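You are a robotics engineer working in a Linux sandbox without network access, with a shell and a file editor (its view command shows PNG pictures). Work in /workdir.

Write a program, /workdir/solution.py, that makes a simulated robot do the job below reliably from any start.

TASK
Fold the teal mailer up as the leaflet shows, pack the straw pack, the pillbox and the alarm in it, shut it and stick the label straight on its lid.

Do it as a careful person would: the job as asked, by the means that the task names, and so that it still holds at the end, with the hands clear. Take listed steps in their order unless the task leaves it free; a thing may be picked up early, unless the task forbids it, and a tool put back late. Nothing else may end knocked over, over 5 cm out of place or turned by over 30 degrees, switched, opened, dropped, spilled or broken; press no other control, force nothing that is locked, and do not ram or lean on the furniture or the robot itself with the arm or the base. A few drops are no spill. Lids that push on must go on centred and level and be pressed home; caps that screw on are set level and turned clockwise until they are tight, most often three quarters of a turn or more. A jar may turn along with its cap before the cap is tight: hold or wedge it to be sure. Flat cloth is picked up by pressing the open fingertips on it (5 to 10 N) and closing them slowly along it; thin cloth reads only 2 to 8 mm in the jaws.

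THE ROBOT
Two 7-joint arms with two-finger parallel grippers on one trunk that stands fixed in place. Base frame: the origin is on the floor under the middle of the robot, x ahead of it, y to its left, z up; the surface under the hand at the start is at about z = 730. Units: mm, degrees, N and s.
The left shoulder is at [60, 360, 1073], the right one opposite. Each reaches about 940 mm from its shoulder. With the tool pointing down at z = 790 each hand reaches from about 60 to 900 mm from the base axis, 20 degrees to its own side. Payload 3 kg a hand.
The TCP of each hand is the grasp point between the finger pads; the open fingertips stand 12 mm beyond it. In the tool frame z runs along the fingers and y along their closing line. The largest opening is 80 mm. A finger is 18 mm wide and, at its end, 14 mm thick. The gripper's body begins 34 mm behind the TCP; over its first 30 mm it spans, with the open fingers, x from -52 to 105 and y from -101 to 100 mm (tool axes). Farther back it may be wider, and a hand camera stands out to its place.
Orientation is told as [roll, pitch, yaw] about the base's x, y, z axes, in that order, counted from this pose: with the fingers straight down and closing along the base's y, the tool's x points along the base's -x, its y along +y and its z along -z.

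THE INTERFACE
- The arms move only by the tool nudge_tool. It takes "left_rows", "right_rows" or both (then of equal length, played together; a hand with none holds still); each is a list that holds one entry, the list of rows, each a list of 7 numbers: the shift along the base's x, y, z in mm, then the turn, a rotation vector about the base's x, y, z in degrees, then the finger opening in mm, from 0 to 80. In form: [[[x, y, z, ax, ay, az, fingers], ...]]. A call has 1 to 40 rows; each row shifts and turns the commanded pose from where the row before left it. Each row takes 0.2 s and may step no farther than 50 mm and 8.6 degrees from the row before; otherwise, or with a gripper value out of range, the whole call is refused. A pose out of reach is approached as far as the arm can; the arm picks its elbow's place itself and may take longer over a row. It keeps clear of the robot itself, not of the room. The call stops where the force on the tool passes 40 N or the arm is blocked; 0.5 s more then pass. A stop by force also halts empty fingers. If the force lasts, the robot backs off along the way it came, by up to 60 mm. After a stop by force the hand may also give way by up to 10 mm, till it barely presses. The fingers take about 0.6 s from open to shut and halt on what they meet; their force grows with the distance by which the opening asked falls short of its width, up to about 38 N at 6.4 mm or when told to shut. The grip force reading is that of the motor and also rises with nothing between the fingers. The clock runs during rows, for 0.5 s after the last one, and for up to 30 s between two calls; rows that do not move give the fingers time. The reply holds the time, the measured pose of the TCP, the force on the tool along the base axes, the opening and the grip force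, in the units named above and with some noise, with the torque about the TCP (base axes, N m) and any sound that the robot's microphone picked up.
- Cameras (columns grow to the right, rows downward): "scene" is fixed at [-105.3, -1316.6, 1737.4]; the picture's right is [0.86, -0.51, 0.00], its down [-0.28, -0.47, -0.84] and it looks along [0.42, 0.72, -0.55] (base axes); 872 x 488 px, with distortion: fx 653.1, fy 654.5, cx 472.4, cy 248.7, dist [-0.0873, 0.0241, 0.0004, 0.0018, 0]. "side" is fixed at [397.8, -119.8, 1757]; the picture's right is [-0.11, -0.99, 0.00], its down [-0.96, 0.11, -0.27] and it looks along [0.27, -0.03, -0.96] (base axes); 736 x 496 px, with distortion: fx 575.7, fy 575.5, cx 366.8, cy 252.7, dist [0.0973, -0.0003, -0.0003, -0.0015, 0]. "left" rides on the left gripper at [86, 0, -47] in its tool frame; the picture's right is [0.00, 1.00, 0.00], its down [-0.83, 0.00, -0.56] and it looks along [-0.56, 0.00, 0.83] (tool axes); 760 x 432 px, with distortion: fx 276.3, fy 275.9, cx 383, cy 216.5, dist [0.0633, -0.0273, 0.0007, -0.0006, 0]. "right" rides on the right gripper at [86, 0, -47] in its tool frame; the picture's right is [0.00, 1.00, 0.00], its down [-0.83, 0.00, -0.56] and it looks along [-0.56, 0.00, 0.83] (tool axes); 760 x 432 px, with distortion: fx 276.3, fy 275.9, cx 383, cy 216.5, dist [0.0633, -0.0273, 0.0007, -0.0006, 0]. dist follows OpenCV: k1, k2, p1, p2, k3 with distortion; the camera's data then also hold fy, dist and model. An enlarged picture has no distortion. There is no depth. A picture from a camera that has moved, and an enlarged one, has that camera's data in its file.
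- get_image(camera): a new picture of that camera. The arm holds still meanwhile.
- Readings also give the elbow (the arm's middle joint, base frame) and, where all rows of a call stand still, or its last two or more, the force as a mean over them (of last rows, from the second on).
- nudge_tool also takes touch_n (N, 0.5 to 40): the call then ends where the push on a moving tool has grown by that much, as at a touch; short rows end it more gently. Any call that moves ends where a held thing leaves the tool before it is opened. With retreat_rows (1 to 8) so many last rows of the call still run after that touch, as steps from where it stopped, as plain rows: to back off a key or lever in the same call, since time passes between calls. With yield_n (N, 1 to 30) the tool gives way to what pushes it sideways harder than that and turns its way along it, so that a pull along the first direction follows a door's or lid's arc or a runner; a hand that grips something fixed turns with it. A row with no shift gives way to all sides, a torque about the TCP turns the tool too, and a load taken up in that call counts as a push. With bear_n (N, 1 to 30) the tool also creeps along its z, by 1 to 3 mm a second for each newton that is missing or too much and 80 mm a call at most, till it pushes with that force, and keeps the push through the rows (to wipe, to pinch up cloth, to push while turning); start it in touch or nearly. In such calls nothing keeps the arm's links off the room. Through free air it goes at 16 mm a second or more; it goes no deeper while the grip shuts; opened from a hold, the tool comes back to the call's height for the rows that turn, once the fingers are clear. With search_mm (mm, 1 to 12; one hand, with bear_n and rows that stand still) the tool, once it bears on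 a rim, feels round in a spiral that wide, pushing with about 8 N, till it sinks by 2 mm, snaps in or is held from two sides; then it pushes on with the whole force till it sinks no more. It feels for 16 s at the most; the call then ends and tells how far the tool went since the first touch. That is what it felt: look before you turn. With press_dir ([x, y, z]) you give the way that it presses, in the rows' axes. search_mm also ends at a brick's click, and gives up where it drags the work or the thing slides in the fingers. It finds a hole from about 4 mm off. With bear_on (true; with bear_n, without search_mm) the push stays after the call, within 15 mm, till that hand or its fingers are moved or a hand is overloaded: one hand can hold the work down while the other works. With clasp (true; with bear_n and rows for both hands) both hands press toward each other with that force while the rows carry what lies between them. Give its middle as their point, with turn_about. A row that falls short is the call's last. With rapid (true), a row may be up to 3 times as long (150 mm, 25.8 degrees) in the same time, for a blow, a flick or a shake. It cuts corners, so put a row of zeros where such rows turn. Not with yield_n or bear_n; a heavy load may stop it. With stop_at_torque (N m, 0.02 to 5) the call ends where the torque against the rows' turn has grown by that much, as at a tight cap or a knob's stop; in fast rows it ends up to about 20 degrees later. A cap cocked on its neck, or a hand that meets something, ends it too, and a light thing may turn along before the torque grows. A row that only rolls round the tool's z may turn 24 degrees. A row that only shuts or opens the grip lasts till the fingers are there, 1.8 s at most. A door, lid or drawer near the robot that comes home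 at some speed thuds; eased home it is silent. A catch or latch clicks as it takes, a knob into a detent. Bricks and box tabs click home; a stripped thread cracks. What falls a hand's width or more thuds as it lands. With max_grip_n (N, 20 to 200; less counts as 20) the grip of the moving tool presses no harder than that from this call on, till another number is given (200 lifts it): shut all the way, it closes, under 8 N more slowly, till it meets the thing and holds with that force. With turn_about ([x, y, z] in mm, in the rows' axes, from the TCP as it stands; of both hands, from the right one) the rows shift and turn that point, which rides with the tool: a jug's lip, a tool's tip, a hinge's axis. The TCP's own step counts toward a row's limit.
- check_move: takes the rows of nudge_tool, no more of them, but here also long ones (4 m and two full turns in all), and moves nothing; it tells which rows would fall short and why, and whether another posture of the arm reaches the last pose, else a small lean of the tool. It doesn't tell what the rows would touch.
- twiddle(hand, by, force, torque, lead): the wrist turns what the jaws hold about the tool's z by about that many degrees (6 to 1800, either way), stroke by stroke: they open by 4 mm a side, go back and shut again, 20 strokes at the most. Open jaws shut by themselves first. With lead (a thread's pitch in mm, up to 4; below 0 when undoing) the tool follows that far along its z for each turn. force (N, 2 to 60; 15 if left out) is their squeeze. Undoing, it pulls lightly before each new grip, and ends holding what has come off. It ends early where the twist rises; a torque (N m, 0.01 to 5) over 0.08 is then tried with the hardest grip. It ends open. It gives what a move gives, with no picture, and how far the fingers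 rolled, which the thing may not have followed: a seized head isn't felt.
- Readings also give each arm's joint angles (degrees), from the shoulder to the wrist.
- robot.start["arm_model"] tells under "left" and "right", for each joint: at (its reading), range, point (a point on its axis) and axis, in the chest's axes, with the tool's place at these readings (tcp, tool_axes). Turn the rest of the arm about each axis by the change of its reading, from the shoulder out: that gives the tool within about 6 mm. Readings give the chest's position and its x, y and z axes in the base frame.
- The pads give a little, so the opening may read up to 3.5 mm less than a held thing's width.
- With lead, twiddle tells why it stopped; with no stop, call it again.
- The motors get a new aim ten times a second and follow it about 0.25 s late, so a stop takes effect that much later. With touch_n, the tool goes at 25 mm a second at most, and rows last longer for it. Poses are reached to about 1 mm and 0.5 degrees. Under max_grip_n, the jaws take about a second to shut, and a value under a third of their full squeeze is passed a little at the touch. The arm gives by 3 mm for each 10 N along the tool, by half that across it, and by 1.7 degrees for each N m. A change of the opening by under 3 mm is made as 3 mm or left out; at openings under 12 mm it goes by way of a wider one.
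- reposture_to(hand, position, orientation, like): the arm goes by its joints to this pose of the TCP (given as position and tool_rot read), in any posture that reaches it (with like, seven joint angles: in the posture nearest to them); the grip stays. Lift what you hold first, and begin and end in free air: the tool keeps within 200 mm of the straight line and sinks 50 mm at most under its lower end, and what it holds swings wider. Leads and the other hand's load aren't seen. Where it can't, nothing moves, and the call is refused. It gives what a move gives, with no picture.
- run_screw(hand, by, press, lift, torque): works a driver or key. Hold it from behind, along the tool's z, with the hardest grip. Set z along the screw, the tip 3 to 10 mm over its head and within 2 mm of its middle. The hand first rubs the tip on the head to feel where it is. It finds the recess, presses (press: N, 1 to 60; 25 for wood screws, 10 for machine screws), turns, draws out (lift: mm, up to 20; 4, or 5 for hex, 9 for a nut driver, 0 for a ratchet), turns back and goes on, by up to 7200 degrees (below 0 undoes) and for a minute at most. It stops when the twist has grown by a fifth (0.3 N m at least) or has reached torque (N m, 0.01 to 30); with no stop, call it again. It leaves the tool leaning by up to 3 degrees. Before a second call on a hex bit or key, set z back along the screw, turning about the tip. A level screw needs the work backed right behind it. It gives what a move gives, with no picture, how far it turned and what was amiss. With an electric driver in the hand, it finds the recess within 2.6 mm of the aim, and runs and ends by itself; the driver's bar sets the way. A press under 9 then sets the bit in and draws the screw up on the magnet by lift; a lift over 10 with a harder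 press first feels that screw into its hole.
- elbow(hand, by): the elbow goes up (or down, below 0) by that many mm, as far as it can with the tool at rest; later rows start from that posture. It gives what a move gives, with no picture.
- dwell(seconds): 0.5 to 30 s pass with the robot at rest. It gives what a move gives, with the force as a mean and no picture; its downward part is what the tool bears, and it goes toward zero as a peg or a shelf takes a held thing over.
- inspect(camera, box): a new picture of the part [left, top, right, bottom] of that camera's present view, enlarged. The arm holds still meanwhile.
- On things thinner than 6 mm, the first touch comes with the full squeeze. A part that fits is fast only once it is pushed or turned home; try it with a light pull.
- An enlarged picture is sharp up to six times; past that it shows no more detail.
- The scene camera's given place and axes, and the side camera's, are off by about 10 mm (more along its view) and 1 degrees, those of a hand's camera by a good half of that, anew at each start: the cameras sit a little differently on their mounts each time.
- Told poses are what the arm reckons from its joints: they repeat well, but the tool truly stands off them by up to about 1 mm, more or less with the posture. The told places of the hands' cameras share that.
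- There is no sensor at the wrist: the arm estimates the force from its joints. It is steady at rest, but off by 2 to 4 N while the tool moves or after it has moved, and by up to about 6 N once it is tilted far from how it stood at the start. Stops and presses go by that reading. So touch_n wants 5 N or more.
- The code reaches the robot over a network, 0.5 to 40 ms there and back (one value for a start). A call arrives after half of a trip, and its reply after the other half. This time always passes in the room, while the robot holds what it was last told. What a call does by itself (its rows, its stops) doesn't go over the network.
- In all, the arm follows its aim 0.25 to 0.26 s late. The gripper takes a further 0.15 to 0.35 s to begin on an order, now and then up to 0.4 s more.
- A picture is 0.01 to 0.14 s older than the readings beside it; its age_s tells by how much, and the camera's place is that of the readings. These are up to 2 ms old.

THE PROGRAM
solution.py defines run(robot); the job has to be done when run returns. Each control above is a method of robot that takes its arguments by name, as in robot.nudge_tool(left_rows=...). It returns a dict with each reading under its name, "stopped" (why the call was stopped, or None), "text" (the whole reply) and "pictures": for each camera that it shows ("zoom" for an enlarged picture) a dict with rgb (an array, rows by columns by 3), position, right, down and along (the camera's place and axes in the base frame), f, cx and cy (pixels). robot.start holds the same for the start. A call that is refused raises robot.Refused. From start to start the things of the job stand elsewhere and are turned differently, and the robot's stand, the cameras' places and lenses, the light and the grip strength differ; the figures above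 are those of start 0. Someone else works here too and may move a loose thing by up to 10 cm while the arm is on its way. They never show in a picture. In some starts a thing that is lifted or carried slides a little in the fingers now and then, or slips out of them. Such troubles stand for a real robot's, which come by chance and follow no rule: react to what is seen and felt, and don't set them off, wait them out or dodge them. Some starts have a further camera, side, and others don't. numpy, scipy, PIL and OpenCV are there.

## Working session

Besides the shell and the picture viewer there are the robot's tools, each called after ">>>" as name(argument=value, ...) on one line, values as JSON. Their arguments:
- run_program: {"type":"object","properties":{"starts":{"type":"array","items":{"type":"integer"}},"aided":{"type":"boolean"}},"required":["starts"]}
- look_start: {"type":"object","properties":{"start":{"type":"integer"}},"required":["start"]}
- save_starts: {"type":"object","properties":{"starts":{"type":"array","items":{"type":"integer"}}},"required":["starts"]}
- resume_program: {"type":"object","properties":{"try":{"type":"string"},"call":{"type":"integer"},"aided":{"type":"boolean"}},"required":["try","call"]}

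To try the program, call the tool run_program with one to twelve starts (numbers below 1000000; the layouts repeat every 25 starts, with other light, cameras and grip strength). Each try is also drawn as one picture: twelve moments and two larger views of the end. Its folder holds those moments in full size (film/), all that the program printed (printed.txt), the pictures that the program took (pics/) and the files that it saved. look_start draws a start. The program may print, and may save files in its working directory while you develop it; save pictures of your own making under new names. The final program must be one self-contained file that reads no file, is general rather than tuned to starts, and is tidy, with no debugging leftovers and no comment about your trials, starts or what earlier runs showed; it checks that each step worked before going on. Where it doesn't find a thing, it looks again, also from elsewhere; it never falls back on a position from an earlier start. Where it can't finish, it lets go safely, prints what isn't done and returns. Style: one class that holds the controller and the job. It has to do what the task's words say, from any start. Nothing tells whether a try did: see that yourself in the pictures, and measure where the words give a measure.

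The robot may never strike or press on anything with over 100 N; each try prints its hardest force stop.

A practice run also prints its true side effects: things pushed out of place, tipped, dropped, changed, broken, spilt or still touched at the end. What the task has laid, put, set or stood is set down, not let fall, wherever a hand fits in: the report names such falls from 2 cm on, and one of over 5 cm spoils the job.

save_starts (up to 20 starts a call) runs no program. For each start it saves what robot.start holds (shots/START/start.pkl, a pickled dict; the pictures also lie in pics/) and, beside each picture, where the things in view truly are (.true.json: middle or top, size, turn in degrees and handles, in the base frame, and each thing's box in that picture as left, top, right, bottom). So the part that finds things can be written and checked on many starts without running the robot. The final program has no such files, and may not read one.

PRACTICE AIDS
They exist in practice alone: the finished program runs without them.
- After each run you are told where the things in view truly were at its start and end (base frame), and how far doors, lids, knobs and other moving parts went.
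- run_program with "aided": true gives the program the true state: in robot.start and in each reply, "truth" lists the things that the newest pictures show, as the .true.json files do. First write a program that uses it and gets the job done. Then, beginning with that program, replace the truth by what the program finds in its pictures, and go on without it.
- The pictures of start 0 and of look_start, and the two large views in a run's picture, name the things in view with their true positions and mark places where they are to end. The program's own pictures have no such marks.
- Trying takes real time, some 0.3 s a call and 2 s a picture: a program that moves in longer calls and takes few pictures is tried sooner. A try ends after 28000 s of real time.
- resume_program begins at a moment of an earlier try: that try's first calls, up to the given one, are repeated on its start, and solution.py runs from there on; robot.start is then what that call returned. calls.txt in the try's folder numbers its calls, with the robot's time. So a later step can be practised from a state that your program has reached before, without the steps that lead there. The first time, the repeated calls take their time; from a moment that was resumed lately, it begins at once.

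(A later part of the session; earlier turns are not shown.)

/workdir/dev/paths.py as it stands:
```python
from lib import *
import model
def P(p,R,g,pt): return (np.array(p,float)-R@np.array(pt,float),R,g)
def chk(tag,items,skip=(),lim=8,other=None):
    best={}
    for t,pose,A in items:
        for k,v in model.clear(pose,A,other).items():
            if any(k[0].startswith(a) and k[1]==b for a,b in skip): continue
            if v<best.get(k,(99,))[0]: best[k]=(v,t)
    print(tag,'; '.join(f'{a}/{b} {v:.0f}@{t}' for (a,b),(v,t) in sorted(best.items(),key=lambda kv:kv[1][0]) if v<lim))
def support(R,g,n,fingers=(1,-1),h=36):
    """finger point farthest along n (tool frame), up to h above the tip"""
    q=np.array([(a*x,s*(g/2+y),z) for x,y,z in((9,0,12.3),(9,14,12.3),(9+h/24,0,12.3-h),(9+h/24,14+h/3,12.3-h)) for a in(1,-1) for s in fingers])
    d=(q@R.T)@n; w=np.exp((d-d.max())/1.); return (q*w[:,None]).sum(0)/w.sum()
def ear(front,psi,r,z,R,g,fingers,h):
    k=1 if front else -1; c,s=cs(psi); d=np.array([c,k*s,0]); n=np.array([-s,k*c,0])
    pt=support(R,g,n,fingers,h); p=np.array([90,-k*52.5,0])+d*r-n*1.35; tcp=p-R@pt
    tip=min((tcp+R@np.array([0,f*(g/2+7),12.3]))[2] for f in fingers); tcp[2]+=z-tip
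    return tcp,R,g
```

```bash
cd /workdir; ls runs/056_start6/pics; wc -l dev/*.py
```

```text
417_right.json
417_right.png
418_zoom.json
418_zoom.png
420_right.json
420_right.png
422_right.json
422_right.png
423_zoom.json
423_zoom.png
425_right.json
425_right.png
426_zoom.json
426_zoom.png
   30 dev/arm.py
   13 dev/geo.py
   18 dev/lay.py
  118 dev/lib.py
   76 dev/model.py
    9 dev/mont.py
   10 dev/off.py
   18 dev/ortho.py
   19 dev/paths.py
   61 dev/post.py
  245 dev/seq.py
   10 dev/summ.py
   27 dev/t_arm.py
   17 dev/t_ik.py
   26 dev/t_post.py
   11 dev/t_roll.py
   10 dev/t_wing.py
   14 dev/tile.py
    7 dev/tr.py
  739 total
```

```bash
cd /workdir; cat dev/lib.py; cat solution.py
```

```text
import numpy as np, cv2, json
from scipy.spatial.transform import Rotation as Rot
R0=np.diag([-1.,1.,-1.])
def rpy(r=0,p=0,y=0): return Rot.from_euler('xyz',[r,p,y],degrees=True).as_matrix()@R0
def rv(v): return Rot.from_rotvec(np.array(v,float),degrees=True).as_matrix()
def logm(R): return Rot.from_matrix(R).as_rotvec(degrees=True)
class Abort(Exception): pass
class C:
    def __init__(s,robot):
        s.robot=robot; s.r=robot.start; s.truth={}
        s.note(robot.start)
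        s.cmd={h:[s.pos(h),s.rot(h),min(80,max(0,s.r[h+'_gripper_width']))] for h in('left','right')}
    def note(s,r):
        if 'left_position' in r: s.r=r
        T={t['name']:t for t in r.get('truth') or []}; s.truth.update(T); m=T.get('teal mailer') or s.truth.get('teal mailer')
        for n,kids,k in(('back wall',('lid',),1),):
            n='teal mailer '+n; kid=T.get('teal mailer lid')
            if n not in T and kid and m:
                q=(np.array(kid['pivot'],float)-m['centre'])@rv([0,0,m['yaw']]); s.truth[n]={'now':float(round(np.degrees(np.arctan2(q[2],q[1]-51.5))))}
        return r
    def pos(s,h): return np.array(s.r[h+'_position'],float)
    def rot(s,h): return rpy(*s.r[h+'_tool_rot'])
    def force(s,h): return np.array(s.r[h+'_wrist_force'],float)
    def sync(s,h): s.cmd[h][0]=s.pos(h); s.cmd[h][1]=s.rot(h)
    def go(s,left=None,right=None,v=40,w=8,log=True,**kw):
        """each hand: list of (p,R,g) waypoints (None keeps); equal counts"""
        W={h:(x if isinstance(x,list) else [x]) for h,x in(('left',left),('right',right)) if x is not None}
        n=len(next(iter(W.values()))); rows={h:[] for h in W}
        for i in range(n):
            seg={};k=1
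            for h in W:
                p,R,g=W[h][i]; p0,Rr,g0=s.cmd[h]
                p=p0 if p is None else np.array(p,float); R=Rr if R is None else R; g=g0 if g is None else g
                d=p-p0; a=logm(R@Rr.T); seg[h]=(d,a,g); s.cmd[h]=[p,R,g]
                k=max(k,int(np.ceil(np.linalg.norm(d)/v-1e-6)),int(np.ceil(np.linalg.norm(a)/w-1e-6)))
            for h in W:
                d,a,g=seg[h]; rows[h]+=[[*map(float,d/k),*map(float,a/k),float(g)]]*k
        N=len(next(iter(rows.values())))
        for i in range(0,N,40):
            s.n=getattr(s,'n',0)+1; r=s.note(s.robot.nudge_tool(**{h+'_rows':[rows[h][i:i+40]] for h in W},**kw))
            short=[k for k in r if 'out of reach' in k]
            if short:
                print('SHORT',short[0][:5],r[short[0]][:200]); raise Abort()
            if r['stopped'] or short:
                for h in W: s.sync(h)
                break
        if log: s.show(list(W))
        return r
    def show(s,hs=('left','right')):
        r=s.r
        print('t',r['t'],' | '.join(f"{h[0]} {r[h+'_position']} e{np.round(s.pos(h)-s.cmd[h][0],1).tolist()} {r[h+'_tool_rot']} F{r[h+'_wrist_force']} g{r[h+'_gripper_width']}" for h in hs),r['stopped'] or '',[l for l in r['text'].split('\n') if 'sound' in l or 'heard' in l] or '')
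    def pic(s,cam):
        return s.note(s.robot.get_image(camera=cam))['pictures'][cam]
    def zoom(s,cam,P,size):
        """enlarge round base point P, size mm wide"""
        c=s.robot.start['pictures'][cam] if cam in('side','scene') else None
        if c is None:
            R=s.rot(cam); c=dict(s.cam0(cam))
        d=np.array(P,float)-c['position']; z=d@c['along']; H,Wd=c['shape'] if 'shape' in c else c['rgb'].shape[:2]
        u=c['cx']+c['f']*(d@c['right'])/z; v=c['cy']+c['f']*(d@c['down'])/z; a=c['f']*size/z/2; b=a*H/Wd
        box=[int(max(0,u-a)),int(max(0,v-b)),int(min(Wd,u+a)),int(min(H,v+b))]
        return s.note(s.robot.inspect(camera=cam,box=box))['pictures']['zoom']
    def cam0(s,h):
        R=s.rot(h)
        return dict(position=s.pos(h)+R@[86,0,-47],right=R@[0,1,0],down=R@[-.8275,0,-.5615],along=R@[-.5615,0,.8275],f=276,cx=380,cy=216,shape=(432,760))
    def angles(s):
        print('   ',{n[12:]:t['now'] for n,t in s.truth.items() if 'now' in t},{k:s.truth['teal mailer'][k] for k in('centre','yaw','tilt')})
    def a(s,n): return s.truth.get('teal mailer '+n,{}).get('now')
np.set_printoptions(suppress=True,precision=1)
def ori(cam,lean=0,to=0):
    """mailer-frame tool orientation: camera side toward heading cam (deg from +X), hand leaning by lean toward heading to"""
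    t=np.radians(to)
    return rv(lean*np.array([-np.sin(t),np.cos(t),0]))@rv([0,0,cam-180])@R0
class B(C):
    def frame(s,x,y,yaw): s.O=np.array([x,y,730.]); s.M=rv([0,0,yaw])
    def tframe(s):
        t=s.truth['teal mailer']; s.frame(t['centre'][0],t['centre'][1],t['yaw'])
    def W(s,p,R,g=None,pt=(0,0,12.3)):
        """waypoint that puts tool point pt at mailer point p"""
        return (s.O+s.M@(np.array(p,float)-R@np.array(pt,float)),s.M@R,g)
    def loc(s,h,pt=(0,0,12.3)): return (s.pos(h)+s.rot(h)@np.array(pt,float)-s.O)@s.M
    def st(s,tag,hs='',names=()):
        t=s.truth['teal mailer']; H={'l':'left','r':'right'}
        print(tag,s.r['t'],*[f"{h}{s.loc(H[h])} e{(s.pos(H[h])-s.cmd[H[h]][0])@s.M} F{s.force(H[h])@s.M}" for h in hs],[s.a(n) for n in names],(np.array(t['centre'])-s.O)@s.M,t['yaw'],t['tilt'],s.r['stopped'] or '')
    def m(s,left=None,right=None,ok=False,**k):
        r=s.go(left=left,right=right,log=False,**k)
        if r['stopped']:
            print('STOP',r['stopped'][:90],r['left_joint angles'],r['right_joint angles'])
            if not ok: raise Abort()
        import arm; g=arm.gap(r['left_joint angles'],r['right_joint angles'],1)[0]
        if g[0]<40: print('   gap',*g)
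        for l in r['text'].split('\n'):
            if not l.startswith(('t:','left','right','chest','stop')): print('  >>',l[:200])
        return r
    def wait(s,t): s.note(s.robot.dwell(seconds=t))
    def check(s,left=None,right=None):
        rows={}
        for h,ws in(('left',left),('right',right)):
            if ws is None: continue
            p0,R0_,g0=s.cmd[h]; rr=[]
            for p,R,g in ws:
                rr.append([*map(float,p-p0),*map(float,logm(R@R0_.T)),float(g0 if g is None else g)]); p0,R0_=p,R
            rows[h+'_rows']=[rr]
        return s.robot.check_move(**rows)['text']
    def A(s): return {n[12:]:t['now'] for n,t in s.truth.items() if 'now' in t}
    def mp(s,h): return ((s.pos(h)-s.O)@s.M,s.M.T@s.rot(h),s.r[h+'_gripper_width'])
    def rep(s,h,tag='',lim=5):
        import model; model.report('     '+tag+' '+h,s.mp(h),s.A(),s.mp('left' if h=='right' else 'right'),lim)
    def fine(s):
        """mailer frame from all flat hinge pivots"""
        t=s.truth; m=t['teal mailer']; K={'front wall':(0,-51.5),'back wall':(0,51.5),'left outer wall':(-93.3,0),'right outer wall':(93.3,0)}
        a=[(0,0)]+[v for k,v in K.items() if 'pivot' in t.get('teal mailer '+k,{})]; b=[m['centre'][:2]]+[t['teal mailer '+k]['pivot'][:2] for k in K if 'pivot' in t.get('teal mailer '+k,{})]
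        a=np.array(a,float)@[1,1j]; b=np.array(b,float)@[1,1j]; y=np.degrees(np.angle(((b-b.mean())*np.conj(a-a.mean())).sum())); y=m['yaw']+np.clip((y-m['yaw']+180)%360-180,-.5,.5)
        o=b.mean()-a.mean()*np.exp(1j*np.radians(y)); s.frame(o.real,o.imag,y)
def low(R,g):
    """lowest fingertip corner (tool frame) for orientation R"""
    q=np.array([(x,y,12.3) for x in(-9,9) for y in(-g/2-14,g/2+14)]); z=(q@R.T)[:,2]; return q[z<z.min()+.3].mean(0)
def cs(a): return np.cos(np.radians(a)),np.sin(np.radians(a))
import sys,time; sys.path.insert(0,'/workdir/dev')
from seq import *
def run(robot):
    c=B(robot); c.frame(622,-354,-68)
    try:
        c.m(right=c.W((0,-60,150),ori(-90),80)); c.pic('right'); c.zoom('right',[622,-354,805],170); print(c.truth['label'],c.truth.get('label feeder'))
        c.m(right=c.W((0,-110,100),ori(-90,25,-90),80)); c.pic('right')
        c.m(right=c.W((-20,-70,45),ori(-90,10,-90),80),v=20); c.pic('right'); c.zoom('right',[600,-363,800],130)
        c.m(right=[c.W((-20,-70,140),ori(-90,10,-90),80),c.W((75,-50,130),ori(0),80),c.W((95,-50,40),ori(0,10,0),80)],v=20); c.pic('right'); c.zoom('right',[600,-363,800],130)
    except Abort: c.pic('scene')
```

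```bash
cd /workdir; cat dev/seq.py
```

```text
from lib import *
Z=np.array([0,0,1.])
def bear(c,h,n,k=6,d=(0,0,-1),on=True):
    g=c.cmd[h][2]; r=c.note(c.robot.nudge_tool(**{h+'_rows':[[[0,0,0,0,0,0,g]]*k]},bear_n=n,bear_on=on,press_dir=list(map(float,d))))
    for l in r['text'].split('\n'):
        if not l.startswith(('t:','left','right','chest')): print('  >>',l[:300])
    c.sync(h)
def press(c,h,p,R,g,n=22,up=70):
    pt=low(R,g); p=np.array(p,float)
    c.m(**{h:[c.W(p+[0,0,up],R,g,pt),c.W(p+[0,0,3],R,g,pt)]},v=25); c.m(**{h:c.W(p-[0,0,2],R,g,pt)},v=1.2); bear(c,h,n)
def up(c,h,d=80,v=25): c.m(**{h:(c.cmd[h][0]+[0,0,d],None,None)},v=v); c.sync(h)
def feel(c,h,gap=.8):
    """from 4 mm above: touch the table, return how much higher than told it is"""
    c.sync(h); z=c.pos(h)[2]; up(c,h,-3.5,1); a=c.pos(h)[2]; bear(c,h,7,4,on=False); z0=c.pos(h)[2]; f=c.force(h)[2]; L=[]
    for i in range(4):
        d=z0+gap-c.pos(h)[2]
        if abs(d)<.3: break
        up(c,h,d,1); L+=[c.pos(h)[2]-z0,c.force(h)[2]]
    print('  feel',np.array([z-742.3,a-742.3,z0-742.3,f]),np.array(L)); return z0-742.3
def park(c,h,z=170):
    s=-1 if h=='left' else 1
    c.m(**{h:c.W((s*230,0,z),ori(90-90*s),None)})
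def pad(R,o,g): return (0,np.sign(R[:,1]@o)*g/2,12.3)
def s_front(c):
    c.m(left=c.W((-150,-70,150),ori(180),80),right=c.W((120,30,150),ori(90),80)); c.pic('side'); c.fine()
    press(c,'right',(100,32,2.7),ori(90,15,90),80,26); c.st('hold','r')
    o=np.array([0,-1,0.]); H=np.array([-58,-51.5,0]); L=62.5; n='front wall'
    def Wp(r,z,lean,g,d=0):
        R=ori(180,lean,-90); p=np.array(pad(R,o,g))-[0,0,d]; return c.W(H+o*r+Z*z,R,g,p)
    c.m(left=[Wp(L+12,60,18,80,6),Wp(L+12,12,18,80,6)],v=25); c.m(left=Wp(L+8,0,18,80,6),v=2); c.st('down','l'); c.m(left=Wp(L-1,0,18,80,6),v=2); c.st('edge','l',[n])
    for A in((4,8),(14,20),(30,40,50),(60,70,80,90)):
        c.m(left=[Wp(L*cs(a)[0]+1.35*cs(a)[1]-np.interp(a,[0,15,40,80],[2,4,3,0]),1.35+L*cs(a)[1]-1.35*cs(a)[0],np.interp(a,[0,50,90],[18,18,5]),np.interp(a,[45,90],[80,30]),np.interp(a,[30,90],[6,12])) for a in A],v=3); c.st('  fold','l',[n])
    c.m(left=[Wp(50*cs(a)[0]+1.35*cs(a)[1],1.35+50*cs(a)[1]-1.35*cs(a)[0],5,30) for a in(105,120,135,145,151)],v=4); c.st('over','lr',[n,'left front ear','right front ear']); c.rep('left'); c.rep('right')
    c.wait(10)
    c.m(left=[Wp(-25,48,5,30),Wp(15,50,5,30),Wp(15,100,5,30)],v=10); c.st('free','',[n])
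    up(c,'right',130)
def s_back(c):
    c.m(right=c.W((130,0,160),ori(0),80))
    c.m(left=c.W((-120,200,160),ori(-90),70),right=c.W((120,-15,160),ori(-90),80)); c.pic('side'); c.pic('left'); c.fine()
    press(c,'right',(10,-12,2.7),ori(-90),80,21,110); c.st('hold','r')
    o=np.array([0,1,0.]); H=np.array([0,51.5,0]); L=219.8; N=['back wall','lid','tuck flap']
    Wp=lambda r,z,lean=0,d=0,p=0:c.W(H+o*r+Z*z,ori(-90,lean,90),70,(9-p,0,12.3-d))
    c.m(left=[Wp(L+6,70),Wp(L+6,4)],v=25); c.m(left=Wp(L+6,-1),v=1); c.m(left=Wp(L-3.5,-1),v=2); c.st('edge','l',N)
    for P in([(215.5,14,5),(212.4,26,10),(206,43,15),(198,60,18),(190,76,20)],[(200,58,15),(212,35,10),(219,22,8),(232,18,8)]):
        c.m(left=[Wp(*p) for p in P],v=3,w=2); c.st('  curl','l',N)
    c.m(left=[Wp(232,10,25),Wp(210,10,25)],v=3); c.st('  wedge','l',N)
    def Wa(a): return Wp((L-3)*cs(a)[0],(L-3)*cs(a)[1],np.interp(a,[40,60],[25,18]),22)
    for A in((10,15,20),(25,30,40,50,60)):
        c.m(left=[Wa(a) for a in A],v=4 if A[0]<20 else 8,w=2); c.st('  fold','l',N)
    c.m(left=[Wa(a) for a in(50,40,30,22)]+[Wp(L+15,60,20),Wp(L+15,140,10)],v=12); c.st('free','l',N)
    up(c,'right',110); c.m(right=c.W((200,0,120),ori(0),64))
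def s_back2(c):
    c.pic('side'); c.pic('left'); c.fine()
    press(c,'right',(192,0,2.7),ori(0,10,0),64,20); c.st('hold','r')
    o=np.array([0,1,0.]); H=np.array([-35,51.5,1.35]); L=219.8; N=['back wall','lid','tuck flap']
    Wp=lambda r,z,lean=0,d=0,p=0:c.W(H+o*r+Z*z,ori(-90,lean,90),30,(9-p,0,12.3-d))
    Wa=lambda a,r,lean,d=0:Wp(r*cs(a)[0]+1.35*cs(a)[1],r*cs(a)[1]-1.35*cs(a)[0],lean,d)
    c.m(left=[Wp(L+15,140,20),Wa(22,L+12,22,22),Wa(28,L-6,22,22)],v=15)
    for A in((40,50),(60,70,80,90)):
        c.m(left=[Wa(a,L-6,22,22) for a in A],v=14); c.st('  fold','l',N)
    for A in(((100,190,24),(112,190,26),(124,188,28)),((128,150,28),(128,100,28)),((126,52,28),(138,52,20)),((146,52,12),),((151,52,10),),((155,52,10),)):
        c.m(left=[Wa(*a) for a in A],v=14 if A[0][1]>60 else 5); c.st('  over','l',N+['front wall','left back ear'])
    c.rep('left'); c.rep('right'); c.wait(10)
    c.m(left=[Wa(*a) for a in((138,52,20),(126,60,28),(126,100,28),(122,150,28),(112,195,26),(95,195,24),(80,205,20))],v=12); up(c,'left',50); up(c,'right',100); c.pic('side'); c.pic('scene'); print(c.A())

from paths import support, ear as earpose
SX=np.diag([-1.,1,1]); TY=np.diag([1.,-1,1])
class Side:
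    """right-hand-side poses, mirrored for s=-1"""
    def __init__(q,c,s): q.c=c; q.s=s; q.h,q.o=('right','left') if s>0 else ('left','right'); q.n='right ' if s>0 else 'left '
    def T(q,p,R,g):
        if q.s<0: p,R=SX@p,SX@R@TY
        return q.c.W(p,R,g,(0,0,0))
    def W(q,p,R,g,pt=(0,0,12.3)): return q.T(np.array(p,float)-R@np.array(pt,float),R,g)
    def m(q,a=None,b=None,**k): return q.c.m(**{h:x for h,x in((q.h,a),(q.o,b)) if x is not None},**k)
    def press(q,p,R,g,n,up=90):
        pt=low(R,g); p=np.array(p,float)
        q.m(b=[q.W(p+[0,0,up],R,g,pt),q.W(p+[0,0,3],R,g,pt)],v=25); q.m(b=q.W(p-[0,0,2],R,g,pt),v=1.2); bear(q.c,q.o,n)
    def home(q,z=150): q.m(q.W((250,-10,z),ori(0),None),q.W((-250,-10,z),ori(180),None))
def look(c):
    c.pic('side'); c.pic('scene'); c.fine()
def s_slide(c,x,y=0,yaw=-90):
    q=Side(c,1); q.home(200); look(c); R=ori(0,7,-90); P=lambda z,g:c.W((40,-53-z*.11,z),R,g)
    c.m(right=[P(170,30),P(38,30)],v=20); c.m(right=P(38,0)); c.wait(.6); c.st('pinch','r'); c.frame(x,y,yaw)
    c.m(right=P(38,0),v=12,w=3); c.m(right=P(38,30)); c.wait(.6); c.m(right=P(130,30)); q.home(200); look(c); c.st('slid')
def s_curl(c,s):
    q=Side(c,s); N=[q.n+n for n in('outer wall','wall top','inner wall')]
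    q.m(q.W((250,0,120),ori(0),50),q.W((-180,-10,120),ori(-90,15,-90),80)); q.press((-10,0,2.7),ori(-90,15,-90),80,20,120)
    L=131; Wp=lambda r,z,lean=0:q.W((93.3+r,0,z),ori(0,lean,0),50,(-9,0,12.3))
    q.m([Wp(L+8,60),Wp(L+8,4)],v=25); dz=feel(c,q.h); q.m(Wp(L-4,dz+.8),v=2); c.st('edge',q.h[0],N)
    for P in([(L-5,10,5),(L-8,22,10)],[(L-14,36,15)],[(L-22,48,18),(L-28,54,20)],[(L-12,36,15),(L+2,22,10),(L+15,22,10)]):
        q.m([Wp(*p) for p in P],v=3,w=2); c.st('  curl',q.h[0],N)
    q.m(Wp(L+20,120)); up(c,q.o,115); q.m(b=q.W((-180,-10,120),ori(-90,15,-90),80)); q.home(); look(c); print([c.a(n) for n in N])
def s_ears(c,s):
    q=Side(c,s); N=[q.n+'back ear','back wall',q.n+'front ear','front wall']
    q.m(b=q.W((-175,0,120),ori(180,20,180),50)); q.press((-147,0,2.7),ori(180,20,180),50,20,50)
    K=[-16,15,50,90,125,155]
    def back(p,dr=0,dz=0):
        f_=lambda v:np.interp(p,K,v); y=f_([0,0,-30,-70,-90,-90]); R=ori(y,f_([37,30,25,25,26,30]),y)
        return q.T(*earpose(0,p,38+dr,f_([30,30,33,35,35,36])+dz,R,f_([80,64,34,34,34,34]),(-1,),14))
    def square():
        P=lambda x,y,z=118:q.W((x,y,z),ori(0,37,0),80,(0,-40,12.3))
        q.m([P(190,102),P(120,102)],v=20); q.m([P(120,36),P(120,66),P(175,66)],v=8); c.st('square','',N)
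    if s<0: square()
    q.m([back(-26,60,50),back(-26,30,5),back(-26)],v=20)
    for A in((0,15,32,50),(70,90,108,125,140,155,165)):
        q.m([back(a) for a in A],v=6,w=5); c.st('  bear',q.h[0],N)
    c.rep(q.h); c.wait(10)
    q.m([back(a) for a in(140,115,90,70)]+[back(70,0,60)],v=10); c.st('free','',N)
    def front(p,dz=0):
        f_=lambda v:np.interp(p,[0,45,90,130,155],v); lx,ly=f_([8,20,21,15,12]),f_([14,12,6,6,6])
        return q.T(*earpose(1,p,f_([41,41,37,33,35]),f_([26,28,29,28,27])+dz,ori(-90,np.hypot(lx,ly),np.degrees(np.arctan2(-ly,lx))),0,(1,-1),18))
    q.m([front(-36,70),front(-36)],v=20)
    for A in((0,15,32,50),(70,90,108,125,140,155,165)):
        q.m([front(a) for a in A],v=6,w=5); c.st('  fear',q.h[0],N)
    c.rep(q.h); c.wait(10)
    q.m([front(a) for a in(140,115,90,70)]+[front(70,70)],v=10)
    if s<0:
        P=lambda y,z:q.W((45,y,z),ori(-90,14,-90),0,(-9,0,12.3))
        q.m([P(-85,100),P(-85,46)],v=15); q.m([P(-50,46),P(-66,46),P(-75,100)],v=5)
        q.m([q.W((170,-60,120),ori(-50),80),q.W((220,0,130),ori(0),80)]); square()
    up(c,q.o,60); q.home(); look(c); c.st('free','',N)

import post
def O(lx,ly,cam=-90): return ori(cam,np.hypot(lx,ly),np.degrees(np.arctan2(-ly,lx)))
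def ready(q,pa,pb):
    c=q.c
    if not hasattr(c,'arms'):
        import pickle; D=c.robot.start if 'arm_model' in c.robot.start else pickle.load(open('/workdir/shots/6/start.pkl','rb')); c.arms={h:post.Arm(D,h) for h in('left','right')}
    ob=c.O+np.array([(X,35,z) for X in(-75,-25,25,75) for z in(160,220)])@c.M.T
    qa,qb,info=post.plan(c.arms[q.h],c.r[q.h+'_joint angles'],pa,c.arms[q.o],c.r[q.o+'_joint angles'],pb,ob); print('plan',info)
    for h,j in((q.h,qa),(q.o,qb)):
        if np.abs(j-c.r[h+'_joint angles']).max()>6:
            t=c.r['t']; r=c.note(c.robot.reposture_to(hand=h,position=c.r[h+'_position'],orientation=c.r[h+'_tool_rot'],like=list(map(float,j)))); c.sync(h); print('  repost',round(r['t']-t,1),np.array(r[h+'_joint angles'])-j,r['stopped'] or '')
def palm(q,X,z): return q.W((X,-57,z),O(15,0),0,(0,-95,-34))
def palm_on(q,X,n=19):
    q.m(b=[palm(q,X,150),palm(q,X,80)],v=25); q.m(b=[palm(q,X,z) for z in(76,72,69,66.5,64.5,62.5,60.5)],v=5); bear(q.c,q.o,n)
def s_roll(c,s):
    q=Side(c,s); N=[q.n+n for n in('outer wall','wall top','inner wall','front ear','back ear')]+['front wall','back wall']
    L=131; Wp=lambda r,z,lean=22,d=0:q.W((93.3+r,-15,z),ori(0,lean,0),0,(-9,0,12.3-d))
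    Wa=lambda a:Wp((L+1)*cs(a)[0],(L+1)*cs(a)[1],24,20)
    heel=lambda X,z,lx,g:q.W((X,-22,z),O(lx,11),g,(0,g/2+14,12.3))
    toe=lambda X,z,lx,g,ly=0:q.W((X,-22,z),O(lx,ly),g,(0,g/2,12.3))
    A=[Wp(L+16,120),Wp(L+16,30)]; Bq=[Wp(L+16,9.5),Wp(L-6,9.5)]; Cq=[Wa(a) for a in(14,20,30,42,55)]+[q.W((162,-18,88),O(24,7,-45),0),heel(143,97,22,0)]
    D=[heel(118,107,22,40),heel(93,110,22,80),heel(72,107,22,80),heel(56,95,22,80),heel(45,80,22,80),heel(40,73,21,80)]
    E=[toe(50,52,14,56,8),toe(54,38,6,48,3),toe(60,29,0,44)]; out=[toe(72,100,0,36,10),q.W((220,-40,130),ori(-60),None)]
    ready(q,A+Bq+Cq+D+E+[toe(86,25,0,0)]+out,[palm(q,-55,150),palm(q,-55,63)])
    palm_on(q,-55); c.st('hold',q.o[0],N)
    q.m(A,v=25); q.m(Bq,v=4); c.st('wedge',q.h[0],N[:3]); q.m(Cq,v=6,w=6); c.st('  yaw',q.h[0],N[:3]); q.m(D,v=4); c.st('  over',q.h[0],N)
    q.m(b=[palm(q,-55,150),palm(q,-160,170)],v=25); q.m(E,v=4); c.st('  down',q.h[0],N[:3])
    roll_end(c,s)
def roll_end(c,s):
    q=Side(c,s); N=[q.n+n for n in('outer wall','wall top','inner wall')]
    toe=lambda X,z,lx,g,ly=0:q.W((X,-22,z),O(lx,ly),g,(0,g/2,12.3))
    out=[toe(72,100,0,36,10),q.W((220,-40,130),ori(-60),None)]
    G=lambda:'%.1f/%.0f'%(c.r[q.h+'_gripper_width'],c.r[q.h+'_grasp_force'])
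    for k in range(4):
        q.m([toe(70,26,0,28),toe(78,25,0,20)]+[toe(85.3,25,0,8)]*5,v=4,ok=True); c.st('  pinch'+G(),q.h[0],N)
        bear(c,q.h,29,14,on=False); c.st('  push'+G(),q.h[0],N)
        if 'click' in c.r['text']: break
        q.m([(None,None,22)]*3); bear(c,q.h,29,8,on=False); c.st('  push'+G(),q.h[0],N)
    q.m([(None,None,20)]*3); bear(c,q.h,29,8,on=False); c.st('  push'+G(),q.h[0],N)
    q.m([(None,None,36)]*3); q.m(out,v=15); q.home(); look(c); c.st('end','',N)
T0=-58
def wingtip(x,z,lx,g,t=0,r=42,ly=-28):
    L=rv([90+T0+t,0,0]); R=O(lx,ly); u=np.array([82+x,r,z])-R@np.array([0,-g/2,12.3])
    return np.array([0,51.5,64.35])+L@u,L@R,g
def wingpose(p,t=0):
    lx=np.interp(p,[0,60],[32,43]); c_,s_=cs(p); e=np.array([c_,s_]); k=np.array(cs(lx))[::-1] if p<90-lx else e
    x,z=54*e-12*k+np.interp(p,[120,160],[1.35,7])*np.array([s_,-c_]); return wingtip(x,z,lx,np.interp(p,[30,90],[80,40]),t,np.interp(p,[60,130],[42,37]),np.interp(p,[100,160],[-28,-14]))
WA=[wingtip(66,70,32,80),wingtip(58,-22,32,80),wingtip(47,-22,32,80)]
WB=[(0,0),(20,3),(40,3),(60,3),(80,2),(100,0),(120,-3),(135,-6),(150,-10),(165,-13)]
WC=[wingpose(135,-5),wingpose(110,-2),wingpose(85),wingtip(16,44,43,40),wingtip(60,90,35,40)]
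def clamp(q,z,g): return q.W((-50,-51.5,z),ori(180),g)
def s_wing(c,s):
    q=Side(c,s); N=[q.n+'lid wing','lid']
    A=[q.T(*w) for w in WA]; Bq=[q.T(*wingpose(*w)) for w in WB]; out=[q.T(*w) for w in WC]
    ready(q,A+Bq+out,[clamp(q,150,30),clamp(q,38,30)]); q.m(b=[q.W((-130,-75,170),ori(180),30),clamp(q,130,30),clamp(q,38,30)],v=25); q.m(b=[clamp(q,38,0)]*4); c.st('hold',q.o[0],N)
    q.m(A,v=20)
    for P in(Bq[:2],Bq[2:6],Bq[6:]): q.m(P,v=6,w=5); c.st('  wing',q.h[0],N)
    c.rep(q.h); c.rep(q.o); c.wait(10); q.m(out,v=12); c.st('  out','',N); q.m(b=[clamp(q,38,30)]*4+[clamp(q,150,30)]); c.st('  off','',N); q.home(); look(c); c.st('end','',N)
def s_pack(c,skip=0):
    q=Side(c,-1); q.m(b=q.W((-300,-10,200),ori(180),None)); z=2.7
    for n,w,h in(('straw pack',36,16),('pillbox',32,16),('alarm',40,15)):
        skip-=1
        if skip>=0: z+=h; continue
        c.pic('side'); t=c.truth[n]; yaw=(t['yaw']+180)%180-180
        if yaw<-170: yaw+=180
        P=lambda z,g:(np.array([*t['centre'][:2],730+z+12.3]),rv([0,0,yaw])@R0,g)
        c.m(left=[P(120,70),P(h-8,70)],v=30); c.m(left=[P(h-8,0)]*5); print('grip',c.r['left_gripper_width'],c.r['left_grasp_force'],c.pos('left')); c.m(left=P(150,0),v=25); c.wait(1); print('weight',c.force('left'))
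        lean=10 if z<30 else 6; R=ori(180,lean,-90); zt=max(z+8+w/2*cs(lean)[1]+1,27); W=lambda Y,z,g:c.W((0,Y,z),R,g)
        c.m(left=[W(-40,170,0),W(-15,95,0),W(2,zt+25,0)],v=25); c.m(left=W(2,zt,0),v=5); c.st('down','l',['lid']); c.rep('left')
        c.m(left=[W(2,zt,w+6)]*4); c.m(left=[W(2,zt+25,w+6),W(-15,95,w+6),W(-40,170,w+6)],v=15); c.pic('left'); c.st('up','',['lid']); print(c.truth[n]); z+=h
    q.home(200); look(c)
def lidpt(t,f=0,s=0,r=100,X=0):
    """point r up the lid (tilted t forward) and s along the flap (bent f)"""
    return np.array([X,51.5-r*cs(t)[1]-s*cs(t+f)[1],64.35+r*cs(t)[0]+s*cs(t+f)[0]])
def s_flap(c):
    q=Side(c,-1); N=['lid','tuck flap','back wall','left lid wing']
    P=lambda t,f,g=0,s=35:q.W(lidpt(t,f,s,X=20),ori(0,t+f,-90),g)
    A=[P(7,10,70,90),P(7,10,70)]; Bq=[(-5,15),(-20,30),(-35,48),(-52,70),(-68,90),(-80,105),(-90,120),(-96,132),(-101,143)]
    q.m(q.W((200,-10,260),ori(0),70)); ready(q,A+[P(*b) for b in Bq],[palm(q,-55,150),palm(q,-55,63)]); palm_on(q,-55); c.st('hold',q.o[0],N)
    q.m(A,v=20); c.pic('left'); q.m([P(7,10)]*5); c.st('pinch','lr',N)
    for b in Bq:
        q.m(P(*b),v=8,w=4)
        if b[0]<-85: c.st(str(b),'l',N)
        if np.linalg.norm(c.force('left'))>22: break
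    c.rep('left'); c.wait(10)
    q.m([P(-80,112),P(-62,88)],v=8,w=4); c.st('back','lr',N); q.m([P(-62,88,30)]*3+[P(-62,88,30,100)],v=20); c.st('out','',N); q.m(q.W((200,-10,260),ori(0),70)); c.st('away','',N); q.m(b=[palm(q,-55,150),palm(q,-160,170)]); c.st('off','',N); q.home(200); look(c); c.pic('left'); print(c.A())

def face(t,f,s,r,X):
    """point on the outer face of the lid (s=0) or of the flap"""
    a=t+f if s else t; return lidpt(t,f,s,r,X)+1.35*np.array([0,cs(a)[0],cs(a)[1]])
def rear(t,lean,s1,g,X):
    R=ori(180,lean,-90); k=np.sign(R[1,1])
    if t<lean: p=face(t,0,0,101,X)-s1*np.array([0,-cs(lean)[1],cs(lean)[0]])
    else: p=face(t,0,0,100-s1,X)
    return p-R@np.array([0,k*g/2,12.3]),R,g
def vee(t,f,s1,X,g=46):
    a=face(t,0,0,100-s1,X); b=min((face(t,f,s2,100,X) for s2 in np.arange(20,56,.25)),key=lambda b:abs(np.linalg.norm(a-b)-g)); d=a-b; R=ori(180,np.degrees(np.arctan2(d[2],d[1])),-90)
    return (a+b)/2-R[:,2]*12.3,R,g
XW=15
def raisepath():
    def P(t,lean,d,r=101):
        R=ori(-90,lean,90); return face(t,0,0,r,-25)-R@np.array([9,0,12.3-d]),R,0
    return [P(-40,20,-90,150),P(-70,20,12,115),P(-70,20,12)],[P(-60,20,14),P(-45,20,14),P(-30,20,14),P(-18,15,14),P(0,10,0,82),P(20,5,0,80),P(35,5,0,80),P(50,5,0,80)],[P(35,5,0,80),P(20,5,0,80),P(0,5,0,80),P(-5,5,0,170)]
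VP=((8,85,14),(20,85,20),(30,88,27),(38,100,35),(44,110,41),(50,115,44),(56,115,45),(62,114,45))
EP=((64,20,40),(66,8,34),(70,-5,30),(78,-12,28),(86,-12,28))
def closepath():
    V=[vee(*v,XW) for v in VP]; p,R,g=V[0]
    return [(p+[0,25,90],R,g),(p+[0,25,4],R,g)],V,[rear(t,l,s1,g,XW) for t,l,s1 in EP]
def nbox(q,z,Y=-15): return q.W((86.5,Y,z),ori(0),0,(-52,0,-45))
def s_raise(c):
    q=Side(c,1); N=['lid','tuck flap']
    q.m([nbox(q,180),nbox(q,80)],v=25); q.m([nbox(q,z) for z in(76,72,69,66.5,64.5,62.5)],v=5); bear(c,'right',20); c.st('hold','r',N)
    Ra,Rb,Rc=[[q.T(*w) for w in P] for P in raisepath()]
    c.m(left=[c.W((-150,80,240),ori(-130),0)]+Ra,v=25); c.pic('left'); c.st('behind','l',N)
    c.m(left=Rb,v=7,w=4); c.st('raise','lr',N); c.wait(3); c.m(left=Rc,v=15)
def s_close(c):
    q=Side(c,1); N=['lid','tuck flap']; A,V,E=[[q.T(*w) for w in P] for P in closepath()]
    c.m(left=A,v=25); c.pic('left'); c.st('start','l',N)
    for w in V+E:
        c.m(left=w,v=4,w=4); c.st('in','l',N)
        if np.linalg.norm(c.force('left'))>15: raise Abort()
    bear(c,'left',12,10,on=False); c.st('pressed','l',N); c.wait(5); up(c,'left',10,3); c.st('up','l',N); up(c,'left',100); up(c,'right',100); q.home(200); look(c); c.pic('left'); print(c.A())
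```

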